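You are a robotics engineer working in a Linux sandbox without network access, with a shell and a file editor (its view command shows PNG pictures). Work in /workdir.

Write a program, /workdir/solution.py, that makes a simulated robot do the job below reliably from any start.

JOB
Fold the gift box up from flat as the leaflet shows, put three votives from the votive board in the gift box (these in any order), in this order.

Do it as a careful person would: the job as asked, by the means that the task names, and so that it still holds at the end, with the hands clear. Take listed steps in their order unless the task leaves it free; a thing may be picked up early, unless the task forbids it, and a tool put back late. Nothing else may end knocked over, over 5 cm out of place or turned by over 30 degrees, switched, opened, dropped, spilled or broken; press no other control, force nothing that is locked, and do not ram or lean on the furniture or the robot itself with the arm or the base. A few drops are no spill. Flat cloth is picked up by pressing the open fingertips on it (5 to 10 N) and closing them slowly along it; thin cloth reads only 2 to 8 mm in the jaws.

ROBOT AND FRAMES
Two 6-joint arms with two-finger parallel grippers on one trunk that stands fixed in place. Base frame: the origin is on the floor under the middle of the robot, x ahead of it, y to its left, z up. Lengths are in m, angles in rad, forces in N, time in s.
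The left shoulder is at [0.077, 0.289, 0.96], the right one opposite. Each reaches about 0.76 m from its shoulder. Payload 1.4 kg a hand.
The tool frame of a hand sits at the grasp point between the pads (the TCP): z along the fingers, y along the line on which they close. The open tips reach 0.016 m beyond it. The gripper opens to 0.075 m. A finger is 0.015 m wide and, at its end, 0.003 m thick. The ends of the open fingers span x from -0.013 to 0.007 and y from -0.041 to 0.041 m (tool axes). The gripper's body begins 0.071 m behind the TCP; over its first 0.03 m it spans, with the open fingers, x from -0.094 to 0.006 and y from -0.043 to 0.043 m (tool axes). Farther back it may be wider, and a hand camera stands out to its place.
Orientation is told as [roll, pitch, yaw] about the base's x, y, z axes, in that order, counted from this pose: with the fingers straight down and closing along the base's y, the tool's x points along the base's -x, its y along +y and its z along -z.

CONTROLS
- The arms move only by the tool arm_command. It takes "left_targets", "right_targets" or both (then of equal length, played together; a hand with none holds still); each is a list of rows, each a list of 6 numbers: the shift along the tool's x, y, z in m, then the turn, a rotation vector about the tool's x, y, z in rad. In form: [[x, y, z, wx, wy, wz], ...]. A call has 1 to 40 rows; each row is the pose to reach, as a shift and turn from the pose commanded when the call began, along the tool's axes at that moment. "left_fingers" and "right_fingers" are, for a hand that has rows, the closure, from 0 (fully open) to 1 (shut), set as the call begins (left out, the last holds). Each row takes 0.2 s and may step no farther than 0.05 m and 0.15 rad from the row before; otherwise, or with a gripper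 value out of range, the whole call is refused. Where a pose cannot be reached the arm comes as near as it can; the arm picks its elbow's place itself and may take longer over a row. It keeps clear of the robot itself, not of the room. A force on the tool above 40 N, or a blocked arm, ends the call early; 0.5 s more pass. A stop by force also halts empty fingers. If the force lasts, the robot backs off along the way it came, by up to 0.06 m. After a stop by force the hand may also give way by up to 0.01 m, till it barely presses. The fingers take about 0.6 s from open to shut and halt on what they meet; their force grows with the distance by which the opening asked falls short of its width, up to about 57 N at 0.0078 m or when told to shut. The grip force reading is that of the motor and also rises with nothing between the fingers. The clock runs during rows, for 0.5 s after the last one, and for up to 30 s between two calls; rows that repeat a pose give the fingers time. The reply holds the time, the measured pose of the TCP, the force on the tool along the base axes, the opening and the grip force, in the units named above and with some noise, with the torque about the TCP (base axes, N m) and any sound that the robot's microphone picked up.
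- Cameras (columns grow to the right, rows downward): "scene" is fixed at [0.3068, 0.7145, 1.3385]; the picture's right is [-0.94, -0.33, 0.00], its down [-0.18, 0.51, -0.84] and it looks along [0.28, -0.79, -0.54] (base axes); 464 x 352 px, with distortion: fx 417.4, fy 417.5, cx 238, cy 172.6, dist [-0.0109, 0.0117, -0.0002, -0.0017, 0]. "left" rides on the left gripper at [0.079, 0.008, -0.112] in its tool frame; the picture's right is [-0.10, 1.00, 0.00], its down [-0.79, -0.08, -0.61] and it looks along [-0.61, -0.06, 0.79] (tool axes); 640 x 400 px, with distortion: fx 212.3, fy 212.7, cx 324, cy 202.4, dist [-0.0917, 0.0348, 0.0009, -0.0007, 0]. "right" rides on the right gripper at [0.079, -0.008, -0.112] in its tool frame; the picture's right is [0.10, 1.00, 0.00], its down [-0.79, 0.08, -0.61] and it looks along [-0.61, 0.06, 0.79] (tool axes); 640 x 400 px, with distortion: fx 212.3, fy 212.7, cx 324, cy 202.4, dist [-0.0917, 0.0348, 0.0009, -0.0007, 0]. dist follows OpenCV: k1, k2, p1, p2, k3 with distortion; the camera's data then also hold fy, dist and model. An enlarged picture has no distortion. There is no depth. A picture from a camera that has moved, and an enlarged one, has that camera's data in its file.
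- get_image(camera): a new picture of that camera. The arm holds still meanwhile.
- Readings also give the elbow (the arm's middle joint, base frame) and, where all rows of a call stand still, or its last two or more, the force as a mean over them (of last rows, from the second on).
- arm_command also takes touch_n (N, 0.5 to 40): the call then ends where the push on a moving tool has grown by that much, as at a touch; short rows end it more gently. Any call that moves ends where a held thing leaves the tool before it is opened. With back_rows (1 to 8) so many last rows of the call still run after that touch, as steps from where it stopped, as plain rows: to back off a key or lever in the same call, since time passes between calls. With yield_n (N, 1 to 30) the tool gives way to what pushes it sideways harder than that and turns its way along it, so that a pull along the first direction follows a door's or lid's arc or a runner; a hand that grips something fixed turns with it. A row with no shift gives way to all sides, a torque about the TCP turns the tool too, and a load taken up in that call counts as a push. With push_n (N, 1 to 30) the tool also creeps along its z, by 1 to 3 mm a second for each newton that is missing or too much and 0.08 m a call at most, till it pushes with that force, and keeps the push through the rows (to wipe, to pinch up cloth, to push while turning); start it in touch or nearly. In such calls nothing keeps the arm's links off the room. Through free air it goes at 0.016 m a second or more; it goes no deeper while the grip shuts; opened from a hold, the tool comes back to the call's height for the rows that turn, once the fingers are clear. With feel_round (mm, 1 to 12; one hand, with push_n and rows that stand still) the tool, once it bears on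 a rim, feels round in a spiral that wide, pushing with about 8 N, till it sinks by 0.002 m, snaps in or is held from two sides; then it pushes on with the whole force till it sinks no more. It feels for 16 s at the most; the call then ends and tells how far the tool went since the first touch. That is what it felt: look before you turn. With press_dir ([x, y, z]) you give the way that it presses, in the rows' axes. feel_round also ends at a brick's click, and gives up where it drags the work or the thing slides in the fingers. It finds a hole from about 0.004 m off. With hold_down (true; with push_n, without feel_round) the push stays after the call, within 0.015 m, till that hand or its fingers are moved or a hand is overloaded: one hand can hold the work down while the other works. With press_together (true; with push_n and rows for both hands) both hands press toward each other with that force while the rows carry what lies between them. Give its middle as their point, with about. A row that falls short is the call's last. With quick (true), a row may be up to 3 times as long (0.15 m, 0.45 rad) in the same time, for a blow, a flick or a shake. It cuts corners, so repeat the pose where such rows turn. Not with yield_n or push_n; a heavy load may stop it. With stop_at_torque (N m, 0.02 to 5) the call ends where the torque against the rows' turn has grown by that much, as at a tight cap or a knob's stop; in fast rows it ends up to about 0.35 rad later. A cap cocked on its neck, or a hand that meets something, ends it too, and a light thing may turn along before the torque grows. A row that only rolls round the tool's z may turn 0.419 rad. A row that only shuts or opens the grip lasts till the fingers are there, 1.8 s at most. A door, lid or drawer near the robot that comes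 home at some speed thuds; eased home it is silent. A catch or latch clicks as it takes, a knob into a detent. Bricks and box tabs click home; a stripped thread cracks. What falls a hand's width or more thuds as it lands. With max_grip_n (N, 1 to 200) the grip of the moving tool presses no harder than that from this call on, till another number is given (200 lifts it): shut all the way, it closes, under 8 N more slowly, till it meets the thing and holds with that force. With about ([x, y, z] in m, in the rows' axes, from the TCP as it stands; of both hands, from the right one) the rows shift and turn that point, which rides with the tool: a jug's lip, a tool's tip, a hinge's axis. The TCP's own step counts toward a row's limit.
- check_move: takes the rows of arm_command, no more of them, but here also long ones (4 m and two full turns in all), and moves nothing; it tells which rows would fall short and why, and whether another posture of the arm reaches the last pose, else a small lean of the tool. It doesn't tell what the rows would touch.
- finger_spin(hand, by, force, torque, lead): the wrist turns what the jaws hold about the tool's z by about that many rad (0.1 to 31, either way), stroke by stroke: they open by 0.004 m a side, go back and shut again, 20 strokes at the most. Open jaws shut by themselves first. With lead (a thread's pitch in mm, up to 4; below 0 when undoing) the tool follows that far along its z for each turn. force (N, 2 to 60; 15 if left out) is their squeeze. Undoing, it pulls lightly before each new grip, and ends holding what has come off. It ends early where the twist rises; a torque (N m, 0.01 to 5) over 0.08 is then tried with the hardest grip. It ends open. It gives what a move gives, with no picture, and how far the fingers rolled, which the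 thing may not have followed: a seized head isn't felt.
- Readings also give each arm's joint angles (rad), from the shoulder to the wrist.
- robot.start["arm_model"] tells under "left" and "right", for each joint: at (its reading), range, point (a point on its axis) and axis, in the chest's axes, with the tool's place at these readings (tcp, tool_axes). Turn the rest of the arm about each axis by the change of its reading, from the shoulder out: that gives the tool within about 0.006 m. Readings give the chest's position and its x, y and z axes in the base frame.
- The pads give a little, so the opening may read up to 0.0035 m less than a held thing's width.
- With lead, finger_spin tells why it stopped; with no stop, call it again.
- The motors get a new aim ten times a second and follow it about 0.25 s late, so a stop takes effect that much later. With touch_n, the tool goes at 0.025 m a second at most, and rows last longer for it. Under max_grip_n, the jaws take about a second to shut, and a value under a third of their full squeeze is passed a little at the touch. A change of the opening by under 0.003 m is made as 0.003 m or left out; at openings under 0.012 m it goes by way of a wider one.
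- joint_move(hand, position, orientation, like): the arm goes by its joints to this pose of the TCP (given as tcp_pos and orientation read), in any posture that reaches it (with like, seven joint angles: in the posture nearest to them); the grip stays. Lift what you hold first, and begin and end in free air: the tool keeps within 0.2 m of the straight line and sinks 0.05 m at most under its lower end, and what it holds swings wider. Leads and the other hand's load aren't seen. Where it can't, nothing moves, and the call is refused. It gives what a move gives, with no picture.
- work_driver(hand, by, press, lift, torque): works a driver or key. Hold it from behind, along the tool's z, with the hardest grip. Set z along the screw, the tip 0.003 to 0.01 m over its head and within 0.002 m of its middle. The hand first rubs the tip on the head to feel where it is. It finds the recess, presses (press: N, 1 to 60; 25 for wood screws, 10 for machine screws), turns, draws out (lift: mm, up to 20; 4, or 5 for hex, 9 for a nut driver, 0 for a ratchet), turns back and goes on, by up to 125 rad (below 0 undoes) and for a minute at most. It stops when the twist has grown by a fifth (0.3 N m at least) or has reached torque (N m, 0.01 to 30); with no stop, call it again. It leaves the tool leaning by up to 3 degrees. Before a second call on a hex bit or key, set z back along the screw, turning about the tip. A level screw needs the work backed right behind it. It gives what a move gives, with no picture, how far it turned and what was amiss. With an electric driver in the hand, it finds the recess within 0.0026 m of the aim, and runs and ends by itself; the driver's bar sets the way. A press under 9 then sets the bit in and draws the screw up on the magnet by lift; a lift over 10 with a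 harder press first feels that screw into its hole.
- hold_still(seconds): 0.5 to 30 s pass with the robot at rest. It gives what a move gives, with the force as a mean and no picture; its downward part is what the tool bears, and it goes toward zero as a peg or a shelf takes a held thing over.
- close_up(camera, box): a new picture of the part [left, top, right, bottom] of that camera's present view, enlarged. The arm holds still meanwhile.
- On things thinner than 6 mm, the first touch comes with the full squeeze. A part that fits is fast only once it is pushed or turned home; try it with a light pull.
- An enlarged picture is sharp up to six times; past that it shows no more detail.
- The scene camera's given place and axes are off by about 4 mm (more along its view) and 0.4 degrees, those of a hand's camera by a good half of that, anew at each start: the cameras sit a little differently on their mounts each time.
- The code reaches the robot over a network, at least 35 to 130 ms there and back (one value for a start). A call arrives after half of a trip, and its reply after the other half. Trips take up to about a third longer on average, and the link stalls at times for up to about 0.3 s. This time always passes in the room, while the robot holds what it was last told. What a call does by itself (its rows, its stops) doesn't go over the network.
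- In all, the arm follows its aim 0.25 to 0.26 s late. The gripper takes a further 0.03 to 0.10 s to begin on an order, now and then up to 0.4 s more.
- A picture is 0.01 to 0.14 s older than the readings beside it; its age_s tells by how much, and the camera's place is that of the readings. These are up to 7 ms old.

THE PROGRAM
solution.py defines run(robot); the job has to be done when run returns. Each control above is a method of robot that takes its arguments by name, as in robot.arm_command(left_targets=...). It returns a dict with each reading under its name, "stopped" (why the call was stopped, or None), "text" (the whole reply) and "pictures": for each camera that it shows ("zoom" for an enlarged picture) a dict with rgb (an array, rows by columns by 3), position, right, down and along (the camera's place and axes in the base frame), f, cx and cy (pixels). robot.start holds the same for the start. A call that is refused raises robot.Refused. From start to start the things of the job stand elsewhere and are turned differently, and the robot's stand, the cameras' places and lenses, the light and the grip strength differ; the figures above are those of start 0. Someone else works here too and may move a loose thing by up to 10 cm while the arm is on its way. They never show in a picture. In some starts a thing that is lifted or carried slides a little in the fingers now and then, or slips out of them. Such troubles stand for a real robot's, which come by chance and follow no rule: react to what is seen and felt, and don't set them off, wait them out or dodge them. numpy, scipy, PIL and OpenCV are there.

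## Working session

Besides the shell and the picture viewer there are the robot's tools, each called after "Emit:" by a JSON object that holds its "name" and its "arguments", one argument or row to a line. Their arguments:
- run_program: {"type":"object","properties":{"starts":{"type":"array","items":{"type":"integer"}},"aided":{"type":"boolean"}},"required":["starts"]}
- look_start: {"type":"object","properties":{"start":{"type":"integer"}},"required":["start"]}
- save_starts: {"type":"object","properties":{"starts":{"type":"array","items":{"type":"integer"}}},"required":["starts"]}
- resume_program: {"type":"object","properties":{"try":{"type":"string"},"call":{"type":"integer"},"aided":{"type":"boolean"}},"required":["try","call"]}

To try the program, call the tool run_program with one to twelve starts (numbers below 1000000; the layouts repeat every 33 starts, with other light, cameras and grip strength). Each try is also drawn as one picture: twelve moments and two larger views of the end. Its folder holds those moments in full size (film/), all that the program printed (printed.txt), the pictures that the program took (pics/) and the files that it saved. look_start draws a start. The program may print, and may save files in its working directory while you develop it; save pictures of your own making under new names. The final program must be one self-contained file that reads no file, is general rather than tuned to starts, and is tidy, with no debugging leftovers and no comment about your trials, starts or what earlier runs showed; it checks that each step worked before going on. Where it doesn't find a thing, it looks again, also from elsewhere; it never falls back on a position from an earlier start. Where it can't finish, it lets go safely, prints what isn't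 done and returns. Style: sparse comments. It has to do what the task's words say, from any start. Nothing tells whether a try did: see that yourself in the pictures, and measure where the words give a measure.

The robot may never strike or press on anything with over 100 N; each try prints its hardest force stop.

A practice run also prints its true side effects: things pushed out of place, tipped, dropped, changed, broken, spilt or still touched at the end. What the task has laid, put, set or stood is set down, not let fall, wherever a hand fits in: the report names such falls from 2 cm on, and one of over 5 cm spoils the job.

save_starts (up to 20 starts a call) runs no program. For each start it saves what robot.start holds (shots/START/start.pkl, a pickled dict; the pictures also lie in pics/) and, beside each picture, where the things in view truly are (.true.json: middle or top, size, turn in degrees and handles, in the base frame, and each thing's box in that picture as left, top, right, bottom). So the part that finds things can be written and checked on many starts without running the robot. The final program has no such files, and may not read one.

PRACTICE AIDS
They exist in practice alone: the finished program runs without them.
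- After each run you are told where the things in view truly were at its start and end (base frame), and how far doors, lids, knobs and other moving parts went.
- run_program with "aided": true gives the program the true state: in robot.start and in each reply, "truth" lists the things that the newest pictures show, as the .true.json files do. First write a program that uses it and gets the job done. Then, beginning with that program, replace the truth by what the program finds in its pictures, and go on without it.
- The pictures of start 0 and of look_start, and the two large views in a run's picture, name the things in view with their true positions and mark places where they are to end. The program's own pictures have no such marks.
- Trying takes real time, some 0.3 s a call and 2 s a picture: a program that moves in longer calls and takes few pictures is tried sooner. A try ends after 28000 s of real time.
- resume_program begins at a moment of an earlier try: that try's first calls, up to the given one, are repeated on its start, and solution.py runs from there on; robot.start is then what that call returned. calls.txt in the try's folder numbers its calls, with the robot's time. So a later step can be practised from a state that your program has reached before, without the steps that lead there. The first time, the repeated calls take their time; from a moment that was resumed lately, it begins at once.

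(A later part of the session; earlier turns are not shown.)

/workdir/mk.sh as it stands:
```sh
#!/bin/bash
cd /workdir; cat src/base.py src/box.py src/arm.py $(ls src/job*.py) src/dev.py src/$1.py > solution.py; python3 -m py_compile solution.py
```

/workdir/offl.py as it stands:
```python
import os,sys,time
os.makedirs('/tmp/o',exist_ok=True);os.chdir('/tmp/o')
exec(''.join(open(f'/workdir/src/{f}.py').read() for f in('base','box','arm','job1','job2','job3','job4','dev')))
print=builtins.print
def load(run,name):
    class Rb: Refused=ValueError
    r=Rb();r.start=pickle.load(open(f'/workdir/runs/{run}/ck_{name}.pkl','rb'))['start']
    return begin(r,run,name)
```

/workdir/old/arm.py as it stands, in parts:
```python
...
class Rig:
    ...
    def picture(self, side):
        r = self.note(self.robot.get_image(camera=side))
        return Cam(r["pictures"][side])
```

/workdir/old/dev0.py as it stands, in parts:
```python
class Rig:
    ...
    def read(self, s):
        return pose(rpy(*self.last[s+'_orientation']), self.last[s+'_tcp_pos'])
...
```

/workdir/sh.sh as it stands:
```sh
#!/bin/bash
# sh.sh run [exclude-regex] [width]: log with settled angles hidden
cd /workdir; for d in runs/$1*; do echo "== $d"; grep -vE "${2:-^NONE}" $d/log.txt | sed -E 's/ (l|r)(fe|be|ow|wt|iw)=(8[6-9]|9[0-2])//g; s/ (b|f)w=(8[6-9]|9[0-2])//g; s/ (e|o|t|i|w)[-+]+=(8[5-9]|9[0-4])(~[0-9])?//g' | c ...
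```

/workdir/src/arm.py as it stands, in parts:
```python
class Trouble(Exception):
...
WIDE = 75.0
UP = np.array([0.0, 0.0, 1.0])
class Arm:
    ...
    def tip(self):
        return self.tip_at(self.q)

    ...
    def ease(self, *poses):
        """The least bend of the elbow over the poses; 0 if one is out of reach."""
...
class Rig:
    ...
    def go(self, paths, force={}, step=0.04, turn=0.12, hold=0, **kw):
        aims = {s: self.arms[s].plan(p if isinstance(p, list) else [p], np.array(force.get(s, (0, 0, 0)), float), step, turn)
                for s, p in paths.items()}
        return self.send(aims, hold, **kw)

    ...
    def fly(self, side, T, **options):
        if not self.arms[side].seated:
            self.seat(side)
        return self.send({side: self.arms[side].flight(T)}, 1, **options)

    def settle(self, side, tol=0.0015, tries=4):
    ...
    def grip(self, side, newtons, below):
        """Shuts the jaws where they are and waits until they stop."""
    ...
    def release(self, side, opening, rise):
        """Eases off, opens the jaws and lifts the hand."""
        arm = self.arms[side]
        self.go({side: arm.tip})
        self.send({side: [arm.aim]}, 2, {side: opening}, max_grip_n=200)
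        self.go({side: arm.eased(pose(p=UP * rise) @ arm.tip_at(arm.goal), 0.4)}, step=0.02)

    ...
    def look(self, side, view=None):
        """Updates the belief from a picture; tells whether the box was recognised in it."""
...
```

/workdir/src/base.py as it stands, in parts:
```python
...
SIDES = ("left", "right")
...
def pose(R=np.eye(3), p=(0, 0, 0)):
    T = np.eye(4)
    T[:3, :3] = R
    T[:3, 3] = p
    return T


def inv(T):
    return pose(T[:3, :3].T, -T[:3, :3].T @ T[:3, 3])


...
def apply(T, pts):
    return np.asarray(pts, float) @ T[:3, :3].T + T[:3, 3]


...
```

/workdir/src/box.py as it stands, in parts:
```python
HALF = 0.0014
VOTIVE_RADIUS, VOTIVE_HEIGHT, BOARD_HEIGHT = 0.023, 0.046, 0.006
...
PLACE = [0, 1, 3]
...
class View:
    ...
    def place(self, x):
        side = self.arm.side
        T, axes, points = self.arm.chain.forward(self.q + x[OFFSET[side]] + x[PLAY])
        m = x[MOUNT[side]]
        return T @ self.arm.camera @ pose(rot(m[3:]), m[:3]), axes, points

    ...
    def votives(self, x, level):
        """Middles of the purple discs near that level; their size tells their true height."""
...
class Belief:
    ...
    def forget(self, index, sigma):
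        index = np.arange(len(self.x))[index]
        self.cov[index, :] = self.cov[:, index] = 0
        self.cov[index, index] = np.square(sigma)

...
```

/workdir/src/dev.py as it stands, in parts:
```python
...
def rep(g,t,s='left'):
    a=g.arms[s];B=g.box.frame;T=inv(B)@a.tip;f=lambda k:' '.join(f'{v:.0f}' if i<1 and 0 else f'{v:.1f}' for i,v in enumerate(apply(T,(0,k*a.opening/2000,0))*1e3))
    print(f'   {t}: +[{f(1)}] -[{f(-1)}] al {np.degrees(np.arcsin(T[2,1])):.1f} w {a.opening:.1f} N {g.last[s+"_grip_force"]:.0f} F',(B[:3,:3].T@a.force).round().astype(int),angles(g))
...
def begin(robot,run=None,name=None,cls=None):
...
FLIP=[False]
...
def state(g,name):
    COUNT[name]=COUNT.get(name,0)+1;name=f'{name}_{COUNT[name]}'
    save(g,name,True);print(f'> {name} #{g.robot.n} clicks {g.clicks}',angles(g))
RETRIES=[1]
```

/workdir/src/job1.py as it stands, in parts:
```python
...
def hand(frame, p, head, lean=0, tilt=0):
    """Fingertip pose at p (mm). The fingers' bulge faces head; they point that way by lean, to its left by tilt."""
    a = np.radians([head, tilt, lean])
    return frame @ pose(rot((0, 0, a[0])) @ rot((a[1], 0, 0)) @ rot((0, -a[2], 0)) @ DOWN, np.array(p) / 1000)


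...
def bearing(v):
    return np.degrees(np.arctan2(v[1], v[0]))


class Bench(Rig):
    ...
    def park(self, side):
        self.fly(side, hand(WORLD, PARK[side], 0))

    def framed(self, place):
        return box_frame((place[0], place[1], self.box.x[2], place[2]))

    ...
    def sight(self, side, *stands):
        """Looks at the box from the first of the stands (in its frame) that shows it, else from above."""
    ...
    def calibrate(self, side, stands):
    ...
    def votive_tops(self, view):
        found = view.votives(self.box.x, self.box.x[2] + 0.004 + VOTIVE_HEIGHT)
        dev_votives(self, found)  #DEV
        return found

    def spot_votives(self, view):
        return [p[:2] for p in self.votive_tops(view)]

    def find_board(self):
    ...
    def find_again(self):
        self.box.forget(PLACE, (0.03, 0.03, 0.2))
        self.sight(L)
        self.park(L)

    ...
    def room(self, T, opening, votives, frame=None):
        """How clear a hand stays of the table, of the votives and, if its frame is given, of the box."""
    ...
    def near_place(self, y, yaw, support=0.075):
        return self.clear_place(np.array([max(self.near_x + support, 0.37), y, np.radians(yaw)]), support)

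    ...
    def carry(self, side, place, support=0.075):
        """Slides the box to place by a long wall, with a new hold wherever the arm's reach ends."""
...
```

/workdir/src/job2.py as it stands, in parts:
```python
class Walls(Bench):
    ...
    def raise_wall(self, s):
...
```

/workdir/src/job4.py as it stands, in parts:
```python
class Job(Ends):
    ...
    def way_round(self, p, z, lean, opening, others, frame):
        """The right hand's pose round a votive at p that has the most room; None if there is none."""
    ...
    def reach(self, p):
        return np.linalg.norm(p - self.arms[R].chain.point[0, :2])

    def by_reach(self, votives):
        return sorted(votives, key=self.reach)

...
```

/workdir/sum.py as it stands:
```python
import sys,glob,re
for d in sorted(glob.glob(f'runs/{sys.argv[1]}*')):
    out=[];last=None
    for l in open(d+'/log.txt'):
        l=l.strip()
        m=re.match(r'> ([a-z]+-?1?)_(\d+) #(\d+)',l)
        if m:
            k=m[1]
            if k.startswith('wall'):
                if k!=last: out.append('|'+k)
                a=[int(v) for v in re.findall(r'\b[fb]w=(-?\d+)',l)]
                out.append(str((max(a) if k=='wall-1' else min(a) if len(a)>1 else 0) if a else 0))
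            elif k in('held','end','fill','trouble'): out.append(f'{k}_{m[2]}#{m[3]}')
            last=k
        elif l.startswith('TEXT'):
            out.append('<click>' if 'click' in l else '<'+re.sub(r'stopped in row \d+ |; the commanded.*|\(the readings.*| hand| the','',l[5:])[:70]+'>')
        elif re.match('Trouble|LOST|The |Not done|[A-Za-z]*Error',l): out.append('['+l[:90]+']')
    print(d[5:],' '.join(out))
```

Emit:
{"name": "resume_program", "arguments": {
  "try": "086_start47",
  "call": 494,
  "aided": true
}}

```text
start 47: the program ran to its end; ended at 808 s after 2 calls; force stops 0; side effects: fb votive3 was dropped, not set down; votive was let fall 7 cm into its place; picture: runs/087_start47/film.png
truly, at the start (base frame, m): gift box middle [0.503, 0.071, 0.741], turned -88.0 degrees; votive middle [0.427, -0.282, 0.769], turned 83.0 degrees; gift box inside top [0.507, 0.071, 0.743], turned -88.0 degrees; votive middle [0.513, -0.293, 0.769], turned 83.0 degrees; votive middle [0.599, -0.304, 0.769], turned 83.0 degrees; gift box front wall middle [0.42, 0.068, 0.741], turned to -0.0 degrees (shut 90.0, open 0.0); votive board middle [0.513, -0.293, 0.743], turned 83.0 degrees; gift box right front ear middle [0.426, -0.056, 0.741], turned to -0.0 degrees (shut 90.0, open 0.0); gift box left front ear middle [0.417, 0.193, 0.741], turned to -0.0 degrees (shut 90.0, open 0.0); gift box right inner wall middle [0.51, -0.118, 0.741], turned to -0.0 degrees (shut 90.0, open 0.0); gift box right wall top middle [0.509, -0.089, 0.741], turned to -0.0 degrees (shut 90.0, open 0.0); gift box right outer wall middle [0.508, -0.059, 0.741], turned to 0.0 degrees (shut 90.0, open 0.0); gift box left outer wall middle [0.499,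 0.201, 0.741], turned to 0.0 degrees (shut 90.0, open 0.0); gift box left wall top middle [0.498, 0.231, 0.741], turned to -0.0 degrees (shut 90.0, open 0.0); gift box left inner wall middle [0.497, 0.26, 0.741], turned to -0.0 degrees (shut 90.0, open 0.0); gift box back wall middle [0.586, 0.074, 0.741], turned to -0.0 degrees (shut 90.0, open 0.0)
truly, at the end (base frame, m): gift box middle [0.459, -0.059, 0.741], turned 89.0 degrees; votive middle [0.457, -0.113, 0.766], turned 131.0 degrees; gift box inside top [0.455, -0.059, 0.743], turned 89.0 degrees; votive middle [0.513, -0.293, 0.769], turned 83.0 degrees; votive middle [0.599, -0.304, 0.769], turned 83.0 degrees; gift box left wall top middle [0.456, -0.159, 0.795], turned to 89.9 degrees (shut 90.0, open 0.0); gift box back wall middle [0.403, -0.058, 0.768], turned to 90.4 degrees (shut 90.0, open 0.0); gift box left inner wall middle [0.456, -0.155, 0.768], turned to 89.3 degrees (shut 90.0, open 0.0); gift box right wall top middle [0.461, 0.041, 0.795], turned to 88.5 degrees (shut 90.0, open 0.0); gift box left outer wall middle [0.456, -0.163, 0.768], turned to 89.5 degrees (shut 90.0, open 0.0); gift box front wall middle [0.515, -0.061, 0.768], turned to 89.5 degrees (shut 90.0, open 0.0); gift box left front ear middle [0.488, -0.16, 0.767], turned to 89.5 degrees (shut 90.0, open 0.0); gift box right back ear middle [0.43, 0.042, 0.767], turned to 89.5 degrees (shut 90.0, open 0.0); gift box right inner wall middle [0.461, 0.037, 0.769], turned to 90.7 degrees (shut 90.0, open 0.0); gift box right outer wall middle [0.461, 0.044, 0.768], turned to 89.5 degrees (shut 90.0, open 0.0); gift box right front ear middle [0.493, 0.04, 0.767], turned to 89.5 degrees (shut 90.0, open 0.0)
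truly, parts that move: gift box front wall turns from 90 (shut) to 0 (open) degrees: -0 at the start, -0 to 148.4 on the way, 89.5 at the end; gift box right front ear turns from 90 (shut) to 0 (open) degrees: -0 at the start, -25.1 to 161.6 on the way, 89.5 at the end; gift box left front ear turns from 90 (shut) to 0 (open) degrees: -0 at the start, -25.1 to 164.9 on the way, 89.5 at the end; gift box right inner wall turns from 90 (shut) to 0 (open) degrees: -0 at the start, -0 to 110.4 on the way, 90.7 at the end; gift box right wall top turns from 90 (shut) to 0 (open) degrees: -0 at the start, -0 to 98.5 on the way, 88.5 at the end; gift box right outer wall turns from 90 (shut) to 0 (open) degrees: 0 at the start, -4.8 to 90.5 on the way, 89.5 at the end; gift box left outer wall turns from 90 (shut) to 0 (open) degrees: 0 at the start, -1.8 to 90.5 on the way, 89.5 at the end; gift box left wall top turns from 90 (shut) to 0 (open) degrees: -0 at the start, -0.1 to 98.9 on the way, 89.9 at the end
```

```bash
cd /workdir; ./sh.sh 087 NONE 130
```

```text
== runs/087_start47
  look#496 r 223 s0.05 0.466 -0.069 0.742 -92.6 | T box 0.459 -0.059 89
  votives [ 605 -318][  6 -14   0] [ 518 -306][  5 -13   0] [ 463 -123][  6 -10   2]
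Traceback (most recent call last):
  File "solution.py", line 1585, in run
    self.transfer(p,pose(p=(0,0,.0032))@take,put,True)
                    ~~~~~~~~~~~~~~~~~~~^~~~~
ValueError: matmul: Input operand 1 does not have enough dimensions (has 0, gufunc core with signature (n?,k),(k,m?)->(n?,m?) requ
```

```bash
cd /workdir; python3 - <<'E'
exec(open('/workdir/offl.py').read())
g=load('086_start40','fill_1');box=g.box;arm=g.arms[R];frame=box.frame;out=g.by_reach(g.board)
for u in (-62,-50):
  slot=apply(frame,(u/1000,0,0))[:2];print('slot',u,g.reach(slot).round(3))
  for z in (.018,.028,.034):
    for lean in (30,36,42,47,52):
        row=[]
        for swing in (-30,-15,0,15,30):
            head = bearing(slot - arm.chain.point[0, :2]) + swing
            T = hand(pose(p=np.r_[slot, box.x[2] + z+.003]), (0, 0, 0), head, lean) @ pose(p=(-0.002, 0, 0.002))
            row.append(f'{g.room(T,58,out[1:],frame)*1e3:4.0f}/{arm.ease(T):.2f}/{arm.ease(g.LIFT@T):.2f}')
        if z>.02 or u==-62: print(z,lean,*row,[g.way_round(p,.006+z,lean,70,[q for q in out if q is not p],frame) is not None for p in out])
E
```

```text
slot -62 0.643
0.018 30   -3/0.00/0.00   -1/0.00/0.00    4/0.00/0.00    5/0.00/0.00    8/0.00/0.00 [True, True, True]
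0.018 36   -2/0.00/0.00    1/0.26/0.00    2/0.50/0.00    2/0.26/0.00    2/0.00/0.00 [True, True, True]
0.018 42   -1/0.64/0.26    2/0.87/0.73    0/0.93/0.80  -13/0.87/0.73  -13/0.65/0.26 [True, True, True]
0.018 47    0/0.90/0.79    0/1.08/0.99   -1/1.13/1.05  -26/1.08/0.99  -18/0.90/0.79 [True, True, True]
0.018 52   -3/1.07/1.01   -3/1.23/1.18   -3/1.28/1.23  -28/1.23/1.18  -20/1.07/1.01 [True, True, True]
0.028 30   -3/0.00/0.00   -1/0.00/0.00    4/0.00/0.00   10/0.00/0.00   10/0.00/0.00 [True, True, True]
0.028 36   -2/0.00/0.00    1/0.30/0.00    6/0.47/0.00    7/0.23/0.00    8/0.00/0.00 [True, True, True]
0.028 42   -1/0.63/0.00    2/0.86/0.69    4/0.92/0.77   -3/0.86/0.69   -3/0.63/0.00 [True, True, True]
0.028 47    0/0.90/0.76    1/1.07/0.97    1/1.12/1.03  -16/1.07/0.97  -16/0.90/0.76 [True, True, True]
0.028 52    1/1.07/0.99   -2/1.23/1.16   -2/1.28/1.22  -28/1.23/1.16  -20/1.07/0.99 [True, True, True]
0.034 30    1/0.00/0.00    2/0.00/0.00    4/0.00/0.00   10/0.00/0.00   15/0.00/0.00 [True, True, True]
0.034 36    2/0.00/0.00    3/0.22/0.00    6/0.45/0.00   12/0.22/0.00   13/0.00/0.00 [True, True, True]
0.034 42    2/0.62/0.00    3/0.85/0.67    4/0.91/0.75    3/0.85/0.67    3/0.62/0.00 [True, True, True]
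0.034 47    2/0.89/0.74    4/1.07/0.96    6/1.12/1.02  -10/1.07/0.96  -10/0.89/0.74 [True, True, True]
0.034 52    2/1.07/0.97    4/1.23/1.15    4/1.28/1.21  -24/1.23/1.15  -20/1.07/0.98 [True, True, True]
slot -50 0.634
0.028 30    9/0.00/0.00   10/0.00/0.00   10/0.00/0.00   10/0.00/0.00   10/0.00/0.00 [True, True, True]
0.028 36   10/0.00/0.00    7/0.63/0.00    7/0.70/0.26    7/0.63/0.00    7/0.00/0.00 [True, True, True]
0.028 42    8/0.80/0.59    4/0.98/0.84    4/1.03/0.90   -3/0.98/0.84   -3/0.80/0.59 [True, True, True]
0.028 47    5/1.01/0.89    1/1.16/1.07    1/1.21/1.12  -16/1.16/1.07  -16/1.01/0.89 [True, True, True]
0.028 52    3/1.16/1.08   -1/1.31/1.24   -2/1.35/1.29  -26/1.31/1.24  -24/1.16/1.08 [True, True, True]
0.034 30    9/0.00/0.00   11/0.00/0.00   14/0.00/0.00   13/0.00/0.00   15/0.00/0.00 [True, True, True]
0.034 36   10/0.00/0.00   13/0.61/0.00   12/0.69/0.22   12/0.61/0.00   13/0.00/0.00 [True, True, True]
0.034 42   10/0.79/0.55   10/0.97/0.82    5/1.02/0.88    3/0.97/0.82    3/0.79/0.55 [True, True, True]
0.034 47    7/1.00/0.87    7/1.16/1.06    7/1.21/1.11  -10/1.16/1.06  -10/1.00/0.87 [True, True, True]
0.034 52    4/1.16/1.07    4/1.30/1.23    4/1.35/1.28  -24/1.30/1.23  -24/1.16/1.07 [True, True, True]
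```

```bash
cd /workdir; cat > src/job4.py <<'E'


class Job(Ends):
    """Puts the votives in the box with the right hand."""
    LIFT = pose(p=(0, 0, 0.075))
    LEANS = (3, 12, 22, 30, 36, 42)
    taken_at, placed = None, None

    def reach(self, p):
        return np.linalg.norm(p - self.arms[R].chain.point[0, :2])

    def way_round(self, p, z, lean, opening, others, frame):
        """The right hand's pose round a votive at p that has the most room; None if there is none."""
        arm, found = self.arms[R], []
        if self.reach(p) > 0.47 + 0.0048 * lean:
            return None
        for swing in (0, 15, -15, 30, -30, 45, -45, 60, -60, 75, -75):
            head = bearing(p - arm.chain.point[0, :2]) + swing
            T = hand(pose(p=np.r_[p, self.box.x[2] + z]), (0, 0, 0), head, lean) @ pose(p=(-0.002, 0, 0.002))
            found.append((min(self.room(T, opening, others, frame), 0.012), T))
        return next((T for room, T in sorted(found, key=lambda f: -f[0]) if room > 0.004 and arm.ease(T, self.LIFT @ T) > 0.55), None)

    def free_slots(self, frame, inside):
        """Places in the box with their costs: the far ones first, and clear of the votives in it."""
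        spots = np.array([(u, v, 0) for u in range(-62, 67, 2) for v in (0, 12, -12, 22, -22)])
        slots = apply(frame, spots / 1000)[:, :2]
        gaps = np.min([np.full(len(slots), 56.0)] + [1000 * np.linalg.norm(slots - p, axis=1) for p in inside], 0)
        costs, found = spots[:, 0] + 0.8 * np.abs(spots[:, 1]) + 3 * (56 - gaps), []
        for i in np.argsort(costs):
            if gaps[i] > 50.5 and all(np.linalg.norm(slots[i] - p) > 0.007 for _, p in found):
                found.append((costs[i], slots[i]))
        return found

    def move_plan(self, p, goals, floors, others, frame, leans=LEANS):
        """The easiest way to move a votive to one of the goals: its cost, that goal and the poses that take and put it."""
        takes = [(z, lean, self.way_round(p, floors[0] + z, lean, 68, others, frame)) for z in (0.018, 0.029) for lean in leans]
        for cost, goal in goals:
            for z, lean, take in takes:
                put = None if take is None else self.way_round(goal, floors[1] + z, lean, 58, others, frame)
                if put is not None:
                    return cost + lean + 1000 * z, goal, (take, put)
        return 300, goals[0][1] if goals else p, None

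    def box_plan(self, p, outside, inside, frame, leans=LEANS):
        floor = 2 * HALF if self.in_box(p, frame) else BOARD_HEIGHT
        goals = self.free_slots(frame, inside)[:12 + 30 * len(inside) // 2]
        return self.move_plan(p, goals, (floor, 2 * HALF), outside + inside, frame, leans)

    def nearer_plan(self, p, others):
        """For moving a far votive to an empty place on the board."""
        goals = [(0, spot) for spot in sorted(self.board, key=self.reach)
                 if self.reach(spot) < self.reach(p) - 0.04 and all(np.linalg.norm(spot - q) > 0.06 for q in others)]
        return self.move_plan(p, goals, (BOARD_HEIGHT, BOARD_HEIGHT), others, self.box.frame, (30, 42, 47, 52, 57))

    def fill_cost(self, place):
        frame, outside, inside, cost = self.framed(place), sorted(self.board, key=self.reach), [], 0
        while outside:
            plan = self.box_plan(outside.pop(0), outside, inside, frame)
            cost, inside = cost + plan[0], inside + [plan[1]]
        return cost

    def fill_place(self):
        places = [self.near_place(y, yaw, support) for yaw, support in ((-92, 0.072), (-112, 0.1)) for y in (0.12, 0.06, 0.0, -0.06)]
        return min(places, key=self.fill_cost)

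    def view_of(self, p, distance):
        """The right hand points at a place on the table from that distance and takes a picture."""
        arm, target = self.arms[R], pose(p=np.r_[p, self.box.x[2] + 0.04])
        stands = [hand(target, (0, 0, 0), bearing(p - arm.chain.point[0, :2]), lean) @ pose(p=(0, 0, -distance)) for lean in range(5, 60, 10)]
        self.fly(R, next((T for T in stands if arm.ease(T) > 0.7), stands[-1]), fingers={R: WIDE}, max_grip_n=200)
        return self.view(R)

    def local(self, p, frame):
        return apply(inv(frame), np.r_[p, 0])[:2]

    def in_box(self, p, frame):
        return (np.abs(self.local(p, frame)) < (0.085, 0.045)).all()

    def contents(self):
        self.box.forget(PLACE, (0.007, 0.007, 0.05))
        view = self.view_of(self.box.x[:2], 0.2)
        if not self.look(R, view):
            self.sight(R)
            view = self.view_of(self.box.x[:2], 0.2)
        return [p for p in self.spot_votives(view) if self.in_box(p, self.box.frame)]

    def loose_votives(self):
        """The votives outside the box, nearest first."""
        middle = self.board.mean(0)
        for p in (middle, self.box.x[:2], middle - (0.05, 0.15), middle + (0.1, 0.1), middle + (-0.12, 0.1)):
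            found = [p for p in self.spot_votives(self.view_of(p, 0.22)) if not self.in_box(p, self.box.frame)]
            if found:
                return sorted(found, key=self.reach)
        raise Trouble("a votive is not to be seen")

    def pick(self, p, take):
        """Closes the right hand on the votive at p; tells whether it was there and is held."""
        arm, floor = self.arms[R], 2 * HALF if self.in_box(p, self.box.frame) else BOARD_HEIGHT
        top = np.r_[p, self.box.x[2] + floor + VOTIVE_HEIGHT]; print('stance',np.degrees(np.arccos(-take[2,2])).round(),(take[2,3]-top[2]).round(3))  #DEV
        for back, slack in ((0.07, 0.02), (0, 0.015)):
            self.fly(R, pose(p=UP * 0.05) @ take @ pose(p=(0, 0, -back)), fingers={R: WIDE}, max_grip_n=200)
            view = self.view(R)
            seen = [q for q in self.votive_tops(view) if np.linalg.norm((q - top)[:2]) < slack]
            if not seen:
                return False
            eye, level = view.place(self.box.x)[0][:3, 3], top[2] + np.clip(seen[0][2] - top[2], -0.1 * back, 0.05 * back)
            found = eye + (seen[0] - eye) * (level - eye[2]) / (seen[0][2] - eye[2])
            take, top = pose(p=found - top) @ take, found
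        self.go({R: take}, step=0.012, fingers={R: 68})
        self.settle(R, 0.002, 3); rep(self,'round',R)  #DEV
        if arm.tip[2, 3] < take[2, 3] + 0.008 and 40 < self.grip(R, 25, 48) < 50:
            self.taken_at = take; rep(self,'gripped',R)  #DEV
            return True
        self.release(R, 68, 0.06)
        return False

    def set_down(self, T):
        """Lowers the held votive to T and lets go; tells whether it was still held there."""
        arm = self.arms[R]
        for rise, step in ((self.LIFT[2, 3], 0.02), (0.012, 0.015), (0.003, 0.004)):
            if arm.opening > 40:
                self.go({R: pose(p=UP * rise) @ T}, step=step)
                self.settle(R, 0.002, 3); rep(self,'moved',R)  #DEV
        held = arm.opening > 40
        if held:
            self.go({R: T}, {R: -2 * UP}, step=0.002); rep(self,'put',R)  #DEV
        self.taken_at = None
        self.release(R, 58, 0.06)
        return held

    def transfer(self, p, take, put):
        """Carries a votive over; it goes back to where it stood if the box has been moved meanwhile."""
        box, before = self.box, self.box.frame
        into_box, spot = self.in_box(put[:2, 3], before), self.local(put[:2, 3], before)
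        if not self.pick(p, take):
            return
        arrived = not self.go({R: [self.LIFT @ self.taken_at, self.LIFT @ put]}, step=0.025)["stopped"]
        if arrived and into_box:
            box.forget(PLACE, (0.006, 0.006, 0.04))
            arrived = self.look(R) and np.linalg.norm((box.frame - before)[:3, 3]) < 0.025
            put = box.frame @ inv(before) @ put
        if not (arrived and self.arms[R].ease(put, self.LIFT @ put)):
            self.set_down(self.taken_at)
        elif self.set_down(put) and into_box:
            self.placed.append(spot)

    def look_over(self, put, inside):
        """Places the box and the votives in it anew, with the arm much as it will be in setting one down."""
        self.fly(R, self.LIFT @ put @ pose(p=(0, 0, -0.02)))
        view = self.view(R)
        self.box.forget(PLACE, (0.006, 0.006, 0.02))
        seen = self.spot_votives(view) if self.look(R, view) else []
        return [next((s for s in seen if np.linalg.norm(s - q) < 0.02), q) for q in inside]

    def move_in(self, p, outside, inside):
        poses = self.box_plan(p, outside, inside, self.box.frame)[2]
        if poses:
            inside = self.look_over(poses[1], inside)
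            poses = self.box_plan(p, outside, inside, self.box.frame)[2]
        poses = poses or self.nearer_plan(p, outside + inside)[2] or self.box_plan(p, outside, inside, self.box.frame, (47, 52))[2]
        if poses:
            self.transfer(p, *poses)
        return bool(poses)

    def fill(self):
        box = self.box
        if self.placed is None:
            self.find_board()
            self.park(L)
            self.carry(R, self.fill_place(), 0.06)
            self.placed = []
        self.calibrate(R, (((70, -50, 190), 140, 20), ((90, -20, 110), 165, 45), ((30, -50, 105), 120, 35), ((-10, 0, 100), 175, 15)))
        self.finish_fill()

    def finish_fill(self):
        box = self.box
        for _ in range(10):
            inside = self.contents(); state(self,'fill')  #DEV
            # One that slipped and fell in is taken up again and set down in its place.
            fallen = [p for p in inside if all(np.linalg.norm(self.local(p, box.frame) - q) > 0.024 for q in self.placed)]
            if fallen and len(inside) > len(self.placed):
                if not self.move_in(fallen[0], [], [p for p in inside if p is not fallen[0]]):
                    self.placed.append(self.local(fallen[0], box.frame))
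            elif len(inside) >= 3:
                return
            else:
                loose = self.loose_votives()
                if not any(self.move_in(p, [q for q in loose if q is not p], inside) for p in loose):
                    raise Trouble("a votive is out of reach")
        raise Trouble("the votives are not all in the box")

    def let_go(self):
        """Sets down what is held and takes both hands away."""
        for side in SIDES:
            arm = self.arms[side]
            try:
                if side == R and self.taken_at is not None:
                    self.set_down(self.taken_at)
                elif arm.tip[2, 3] < self.box.x[2] + 0.12:
                    self.release(side, min(arm.opening + 20, WIDE), 0.09)
                self.park(side)
            except (Trouble, self.robot.Refused) as why:
                print(f"The {side} hand could not be taken away: {why}")


def work(job):
    steps = [("finding the flat box and the votives", job.survey),
             ("raising the front wall", lambda: job.raise_wall(-1)),
             ("raising the back wall", lambda: job.raise_wall(1)),
             ("closing the first end", job.close_end),
             ("closing the second end", job.close_end),
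             ("putting the votives in", job.fill)]
    for i, (name, step) in enumerate(steps):
        for attempt in range(3):
            try:
                if attempt and i:
                    job.find_again()
                step()
                break
            except (Trouble, job.robot.Refused) as why:
                print(f"Trouble in {name}: {why}")
                import traceback;print(traceback.format_exc()[-700:]);state(job,'trouble')  #DEV
                if attempt >= RETRIES[0]: return job.let_go()  #DEV
                job.let_go()
        else:
            print("Not done: " + ", ".join(name for name, _ in steps[i:]))
            return
    job.let_go()
    print("The box is folded and holds three votives.")


def run(robot):
    work(Job(robot))
E
cat > src/e1.py <<'E'
def run(robot):
    g=begin(robot,'086_start47','fill_2');FLIP[0]=True;self=g;box=g.box;g.placed=[]
    try:
        g.finish_fill();g.let_go();print('> DONE')
    except Exception:
        import traceback;print(traceback.format_exc()[-900:])
E
./mk.sh e1; python3 - <<'E'
exec(open('/workdir/offl.py').read())
g=load('086_start40','fill_1');box=g.box;arm=g.arms[R]
print([(l,max([r for r in np.arange(.4,.75,.005) if arm.ease(*[pose(p=(0,0,dz))@hand(pose(p=(.06+r,-.3,.76)),(0,0,0),0,l) for dz in(0,.075)])>.55]).round(3),round(.47+.0048*l,3)) for l in (3,12,22,30,42,52,57)])
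t=time.time();p=g.fill_place();print(p,time.time()-t)
frame=g.framed(p);out=sorted(g.board,key=g.reach);ins=[]
while out:
    v=out.pop(0);c,slot,poses=g.box_plan(v,out,ins,frame);ins.append(slot)
    print(g.local(slot,frame).round(3),f' {np.degrees(np.arccos(-poses[0][2,2])):.0f}/{c:.0f} {poses[1][2,3]-box.x[2]:.3f}' if poses else ' NONE')
E
```

```text
[(3, np.float64(0.48), 0.484), (12, np.float64(0.52), 0.528), (22, np.float64(0.565), 0.576), (30, np.float64(0.605), 0.614), (42, np.float64(0.66), 0.672), (52, np.float64(0.7), 0.72), (57, np.float64(0.715), 0.744)]
[ 0.44885334  0.144      -1.60570291] 4.526532411575317
[-0.054  0.   ]  42/6 0.021
[0.002 0.   ]  30/50 0.020
[0.058 0.   ]  22/98 0.020
```

Emit:
{"name": "resume_program", "arguments": {
  "try": "086_start47",
  "call": 494,
  "aided": true
}}

```text
start 47: the program ran to its end; ended at 933 s after 89 calls; force stops 0; side effects: none; picture: runs/088_start47/film.png
truly, at the start (base frame, m): gift box middle [0.503, 0.071, 0.741], turned -88.0 degrees; votive middle [0.427, -0.282, 0.769], turned 83.0 degrees; gift box inside top [0.507, 0.071, 0.743], turned -88.0 degrees; votive middle [0.513, -0.293, 0.769], turned 83.0 degrees; votive middle [0.599, -0.304, 0.769], turned 83.0 degrees; gift box front wall middle [0.42, 0.068, 0.741], turned to -0.0 degrees (shut 90.0, open 0.0); votive board middle [0.513, -0.293, 0.743], turned 83.0 degrees; gift box right front ear middle [0.426, -0.056, 0.741], turned to -0.0 degrees (shut 90.0, open 0.0); gift box left front ear middle [0.417, 0.193, 0.741], turned to -0.0 degrees (shut 90.0, open 0.0); gift box right inner wall middle [0.51, -0.118, 0.741], turned to -0.0 degrees (shut 90.0, open 0.0); gift box right wall top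 middle [0.509, -0.089, 0.741], turned to -0.0 degrees (shut 90.0, open 0.0); gift box right outer wall middle [0.508, -0.059, 0.741], turned to 0.0 degrees (shut 90.0, open 0.0); gift box left outer wall middle [0.499, 0.201, 0.741], turned to 0.0 degrees (shut 90.0, open 0.0); gift box left wall top middle [0.498, 0.231, 0.741], turned to -0.0 degrees (shut 90.0, open 0.0); gift box left inner wall middle [0.497, 0.26, 0.741], turned to -0.0 degrees (shut 90.0, open 0.0); gift box back wall middle [0.586, 0.074, 0.741], turned to -0.0 degrees (shut 90.0, open 0.0)
truly, at the end (base frame, m): gift box middle [0.459, -0.059, 0.741], turned 89.0 degrees; votive middle [0.457, 0.003, 0.766], turned 129.0 degrees; gift box inside top [0.455, -0.059, 0.743], turned 89.0 degrees; votive middle [0.458, -0.054, 0.766], turned 174.0 degrees; votive middle [0.45, -0.105, 0.766], turned 169.0 degrees; gift box left wall top middle [0.456, -0.159, 0.795], turned to 89.9 degrees (shut 90.0, open 0.0); gift box left outer wall middle [0.456, -0.163, 0.768], turned to 89.5 degrees (shut 90.0, open 0.0); gift box left inner wall middle [0.456, -0.155, 0.768], turned to 89.3 degrees (shut 90.0, open 0.0); mailing box middle [0.513, 0.486, 0.762], turned 60.0 degrees; votive board middle [0.513, -0.293, 0.743], turned 83.0 degrees; gift box back wall middle [0.402, -0.058, 0.768], turned to 90.4 degrees (shut 90.0, open 0.0); gift box front wall middle [0.515, -0.061, 0.768], turned to 89.5 degrees (shut 90.0, open 0.0)
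truly, parts that move: gift box front wall turns from 90 (shut) to 0 (open) degrees: -0 at the start, -0 to 89.5 on the way, 89.5 at the end; gift box right front ear turns from 90 (shut) to 0 (open) degrees: -0 at the start, -0 to 89.5 on the way, 89.5 at the end; gift box left front ear turns from 90 (shut) to 0 (open) degrees: -0 at the start, -0 to -0 on the way, -0 at the end; gift box right inner wall turns from 90 (shut) to 0 (open) degrees: -0 at the start, -0 to 90.7 on the way, 90.7 at the end; gift box right wall top turns from 90 (shut) to 0 (open) degrees: -0 at the start, -0 to 88.5 on the way, 88.5 at the end; gift box right outer wall turns from 90 (shut) to 0 (open) degrees: 0 at the start, 0 to 89.5 on the way, 89.5 at the end; gift box left outer wall turns from 90 (shut) to 0 (open) degrees: 0 at the start, 0 to 89.5 on the way, 89.5 at the end; gift box left wall top turns from 90 (shut) to 0 (open) degrees: -0 at the start, -0 to 89.9 on the way, 89.9 at the end
```

```bash
cd /workdir; ./sh.sh 088 "moved" 130 | head -30;  python3 sum.py 088
```

```text
== runs/088_start47
  look#496 r 225 s0.05 0.467 -0.069 0.742 -92.5 | T box 0.459 -0.059 89
  votives [ 606 -318][  7 -14   0] [ 519 -306][  6 -13   0] [ 463 -123][  6 -10   2]
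> fill_1 #496 clicks 2 box 0.459 -0.059 89
  look#498 r 95 s0.01 0.463 -0.063 0.742 -92.3 | T box 0.459 -0.059 89
  votives 
stance 22.0 -0.029
  votives [ 464 -120][ 7 -7  1]
  votives [ 462 -116][ 5 -3  0]
   round: +[50.0 -31.4 19.4] -[55.2 36.4 19.6] al -0.2 w 68.0 N 0 F [ 0 -1  1] box 0.459 -0.059 89
   gripped: +[50.5 -19.5 18.4] -[53.9 25.4 18.7] al -0.3 w 45.0 N 22 F [0 1 4] box 0.459 -0.059 89
  look#507 r 56 s0.00 0.464 -0.062 0.742 -92.4 | T box 0.459 -0.059 89
   put: +[-64.9 -24.3 19.8] -[-59.7 20.4 19.4] al 0.5 w 45.0 N 21 F [ 1 -1  4] box 0.459 -0.059 89
  look#519 r 223 s0.05 0.466 -0.069 0.742 -92.5 | T box 0.459 -0.059 89
  votives [ 606 -317][  7 -13   0] [ 519 -305][  6 -12   0] [465  -6][ 8 -9  3]
> fill_2 #519 clicks 2 box 0.459 -0.059 89
  votives [461 -11][  4 -14   3] [ 600 -316][  1 -12   0] [ 514 -304][  1 -11   0]
  look#523 r 113 s0.00 0.464 -0.063 0.742 -92.3 | T box 0.459 -0.059 89
  votives [463   0][ 6 -3  2]
stance 3.0 -0.03
  votives [466 -39][  9 -42   3] [ 603 -315][  4 -11   1] [ 516 -303][  3 -10   1]
  votives [ 612 -314][ 13 -10  -4] [ 518 -302][ 5 -9  2]
   round: +[203.0 65.7 20.1] -[271.0 67.8 20.4] al -0.2 w 68.0 N 0 F [ 0 -1  1] box 0.459 -0.059 89
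   gripped: +[214.0 66.1 19.0] -[258.6 67.5 19.2] al -0.3 w 44.6 N 21 F [ 1 -2  2] box 0.459 -0.059 89
  look#532 r 58 s0.00 0.464 -0.063 0.742 -92.6 | T box 0.459 -0.059 89
   put: +[-7.6 -23.2 15.8] -[-10.1 21.3 15.9] al -0.1 w 44.6 N 22 F [0 1 3] box 0.459 -0.059 89
  look#549 r 221 s0.06 0.466 -0.069 0.742 -92.5 | T box 0.459 -0.059 89
  votives [ 605 -318][  6 -14   0] [464  -6][ 7 -9  3] [464 -64][  6 -10   3]
> fill_3 #549 clicks 2 box 0.459 -0.059 89
  votives [462 -11][  5 -14   3] [461 -67][  3 -13   3] [ 600 -316][  1 -12   0]
088_start47 fill_1#496 fill_2#519 fill_3#549 fill_4#580
```

```bash
cd /workdir && wc -l src/*.py && cat mk.sh final.py
```

```text
  252 src/arm.py
  120 src/base.py
  314 src/box.py
   85 src/dev.py
    6 src/e1.py
  218 src/job1.py
  144 src/job2.py
  233 src/job3.py
  233 src/job4.py
    4 src/main.py
 1609 total
#!/bin/bash
cd /workdir; cat src/base.py src/box.py src/arm.py $(ls src/job*.py) src/dev.py src/$1.py > solution.py; python3 -m py_compile solution.py
import re,py_compile
out=[]
for f in 'base box arm job1 job2 job3 job4'.split():
    for line in open(f'src/{f}.py').read().split('\n'):
        if line.endswith('#DEV'):
            if '; ' not in line: continue
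            line=line[:line.index('; ')]
        out.append(line)
text=re.sub(r'\n{4,}','\n\n\n','\n'.join(out)).rstrip()+'\n'
open('solution.py','w').write(text);py_compile.compile('solution.py',doraise=True)
print(len(text.split('\n')),'lines',[w for w in ('DEV','rep(','state(','dev_','truth') if w in text])
```

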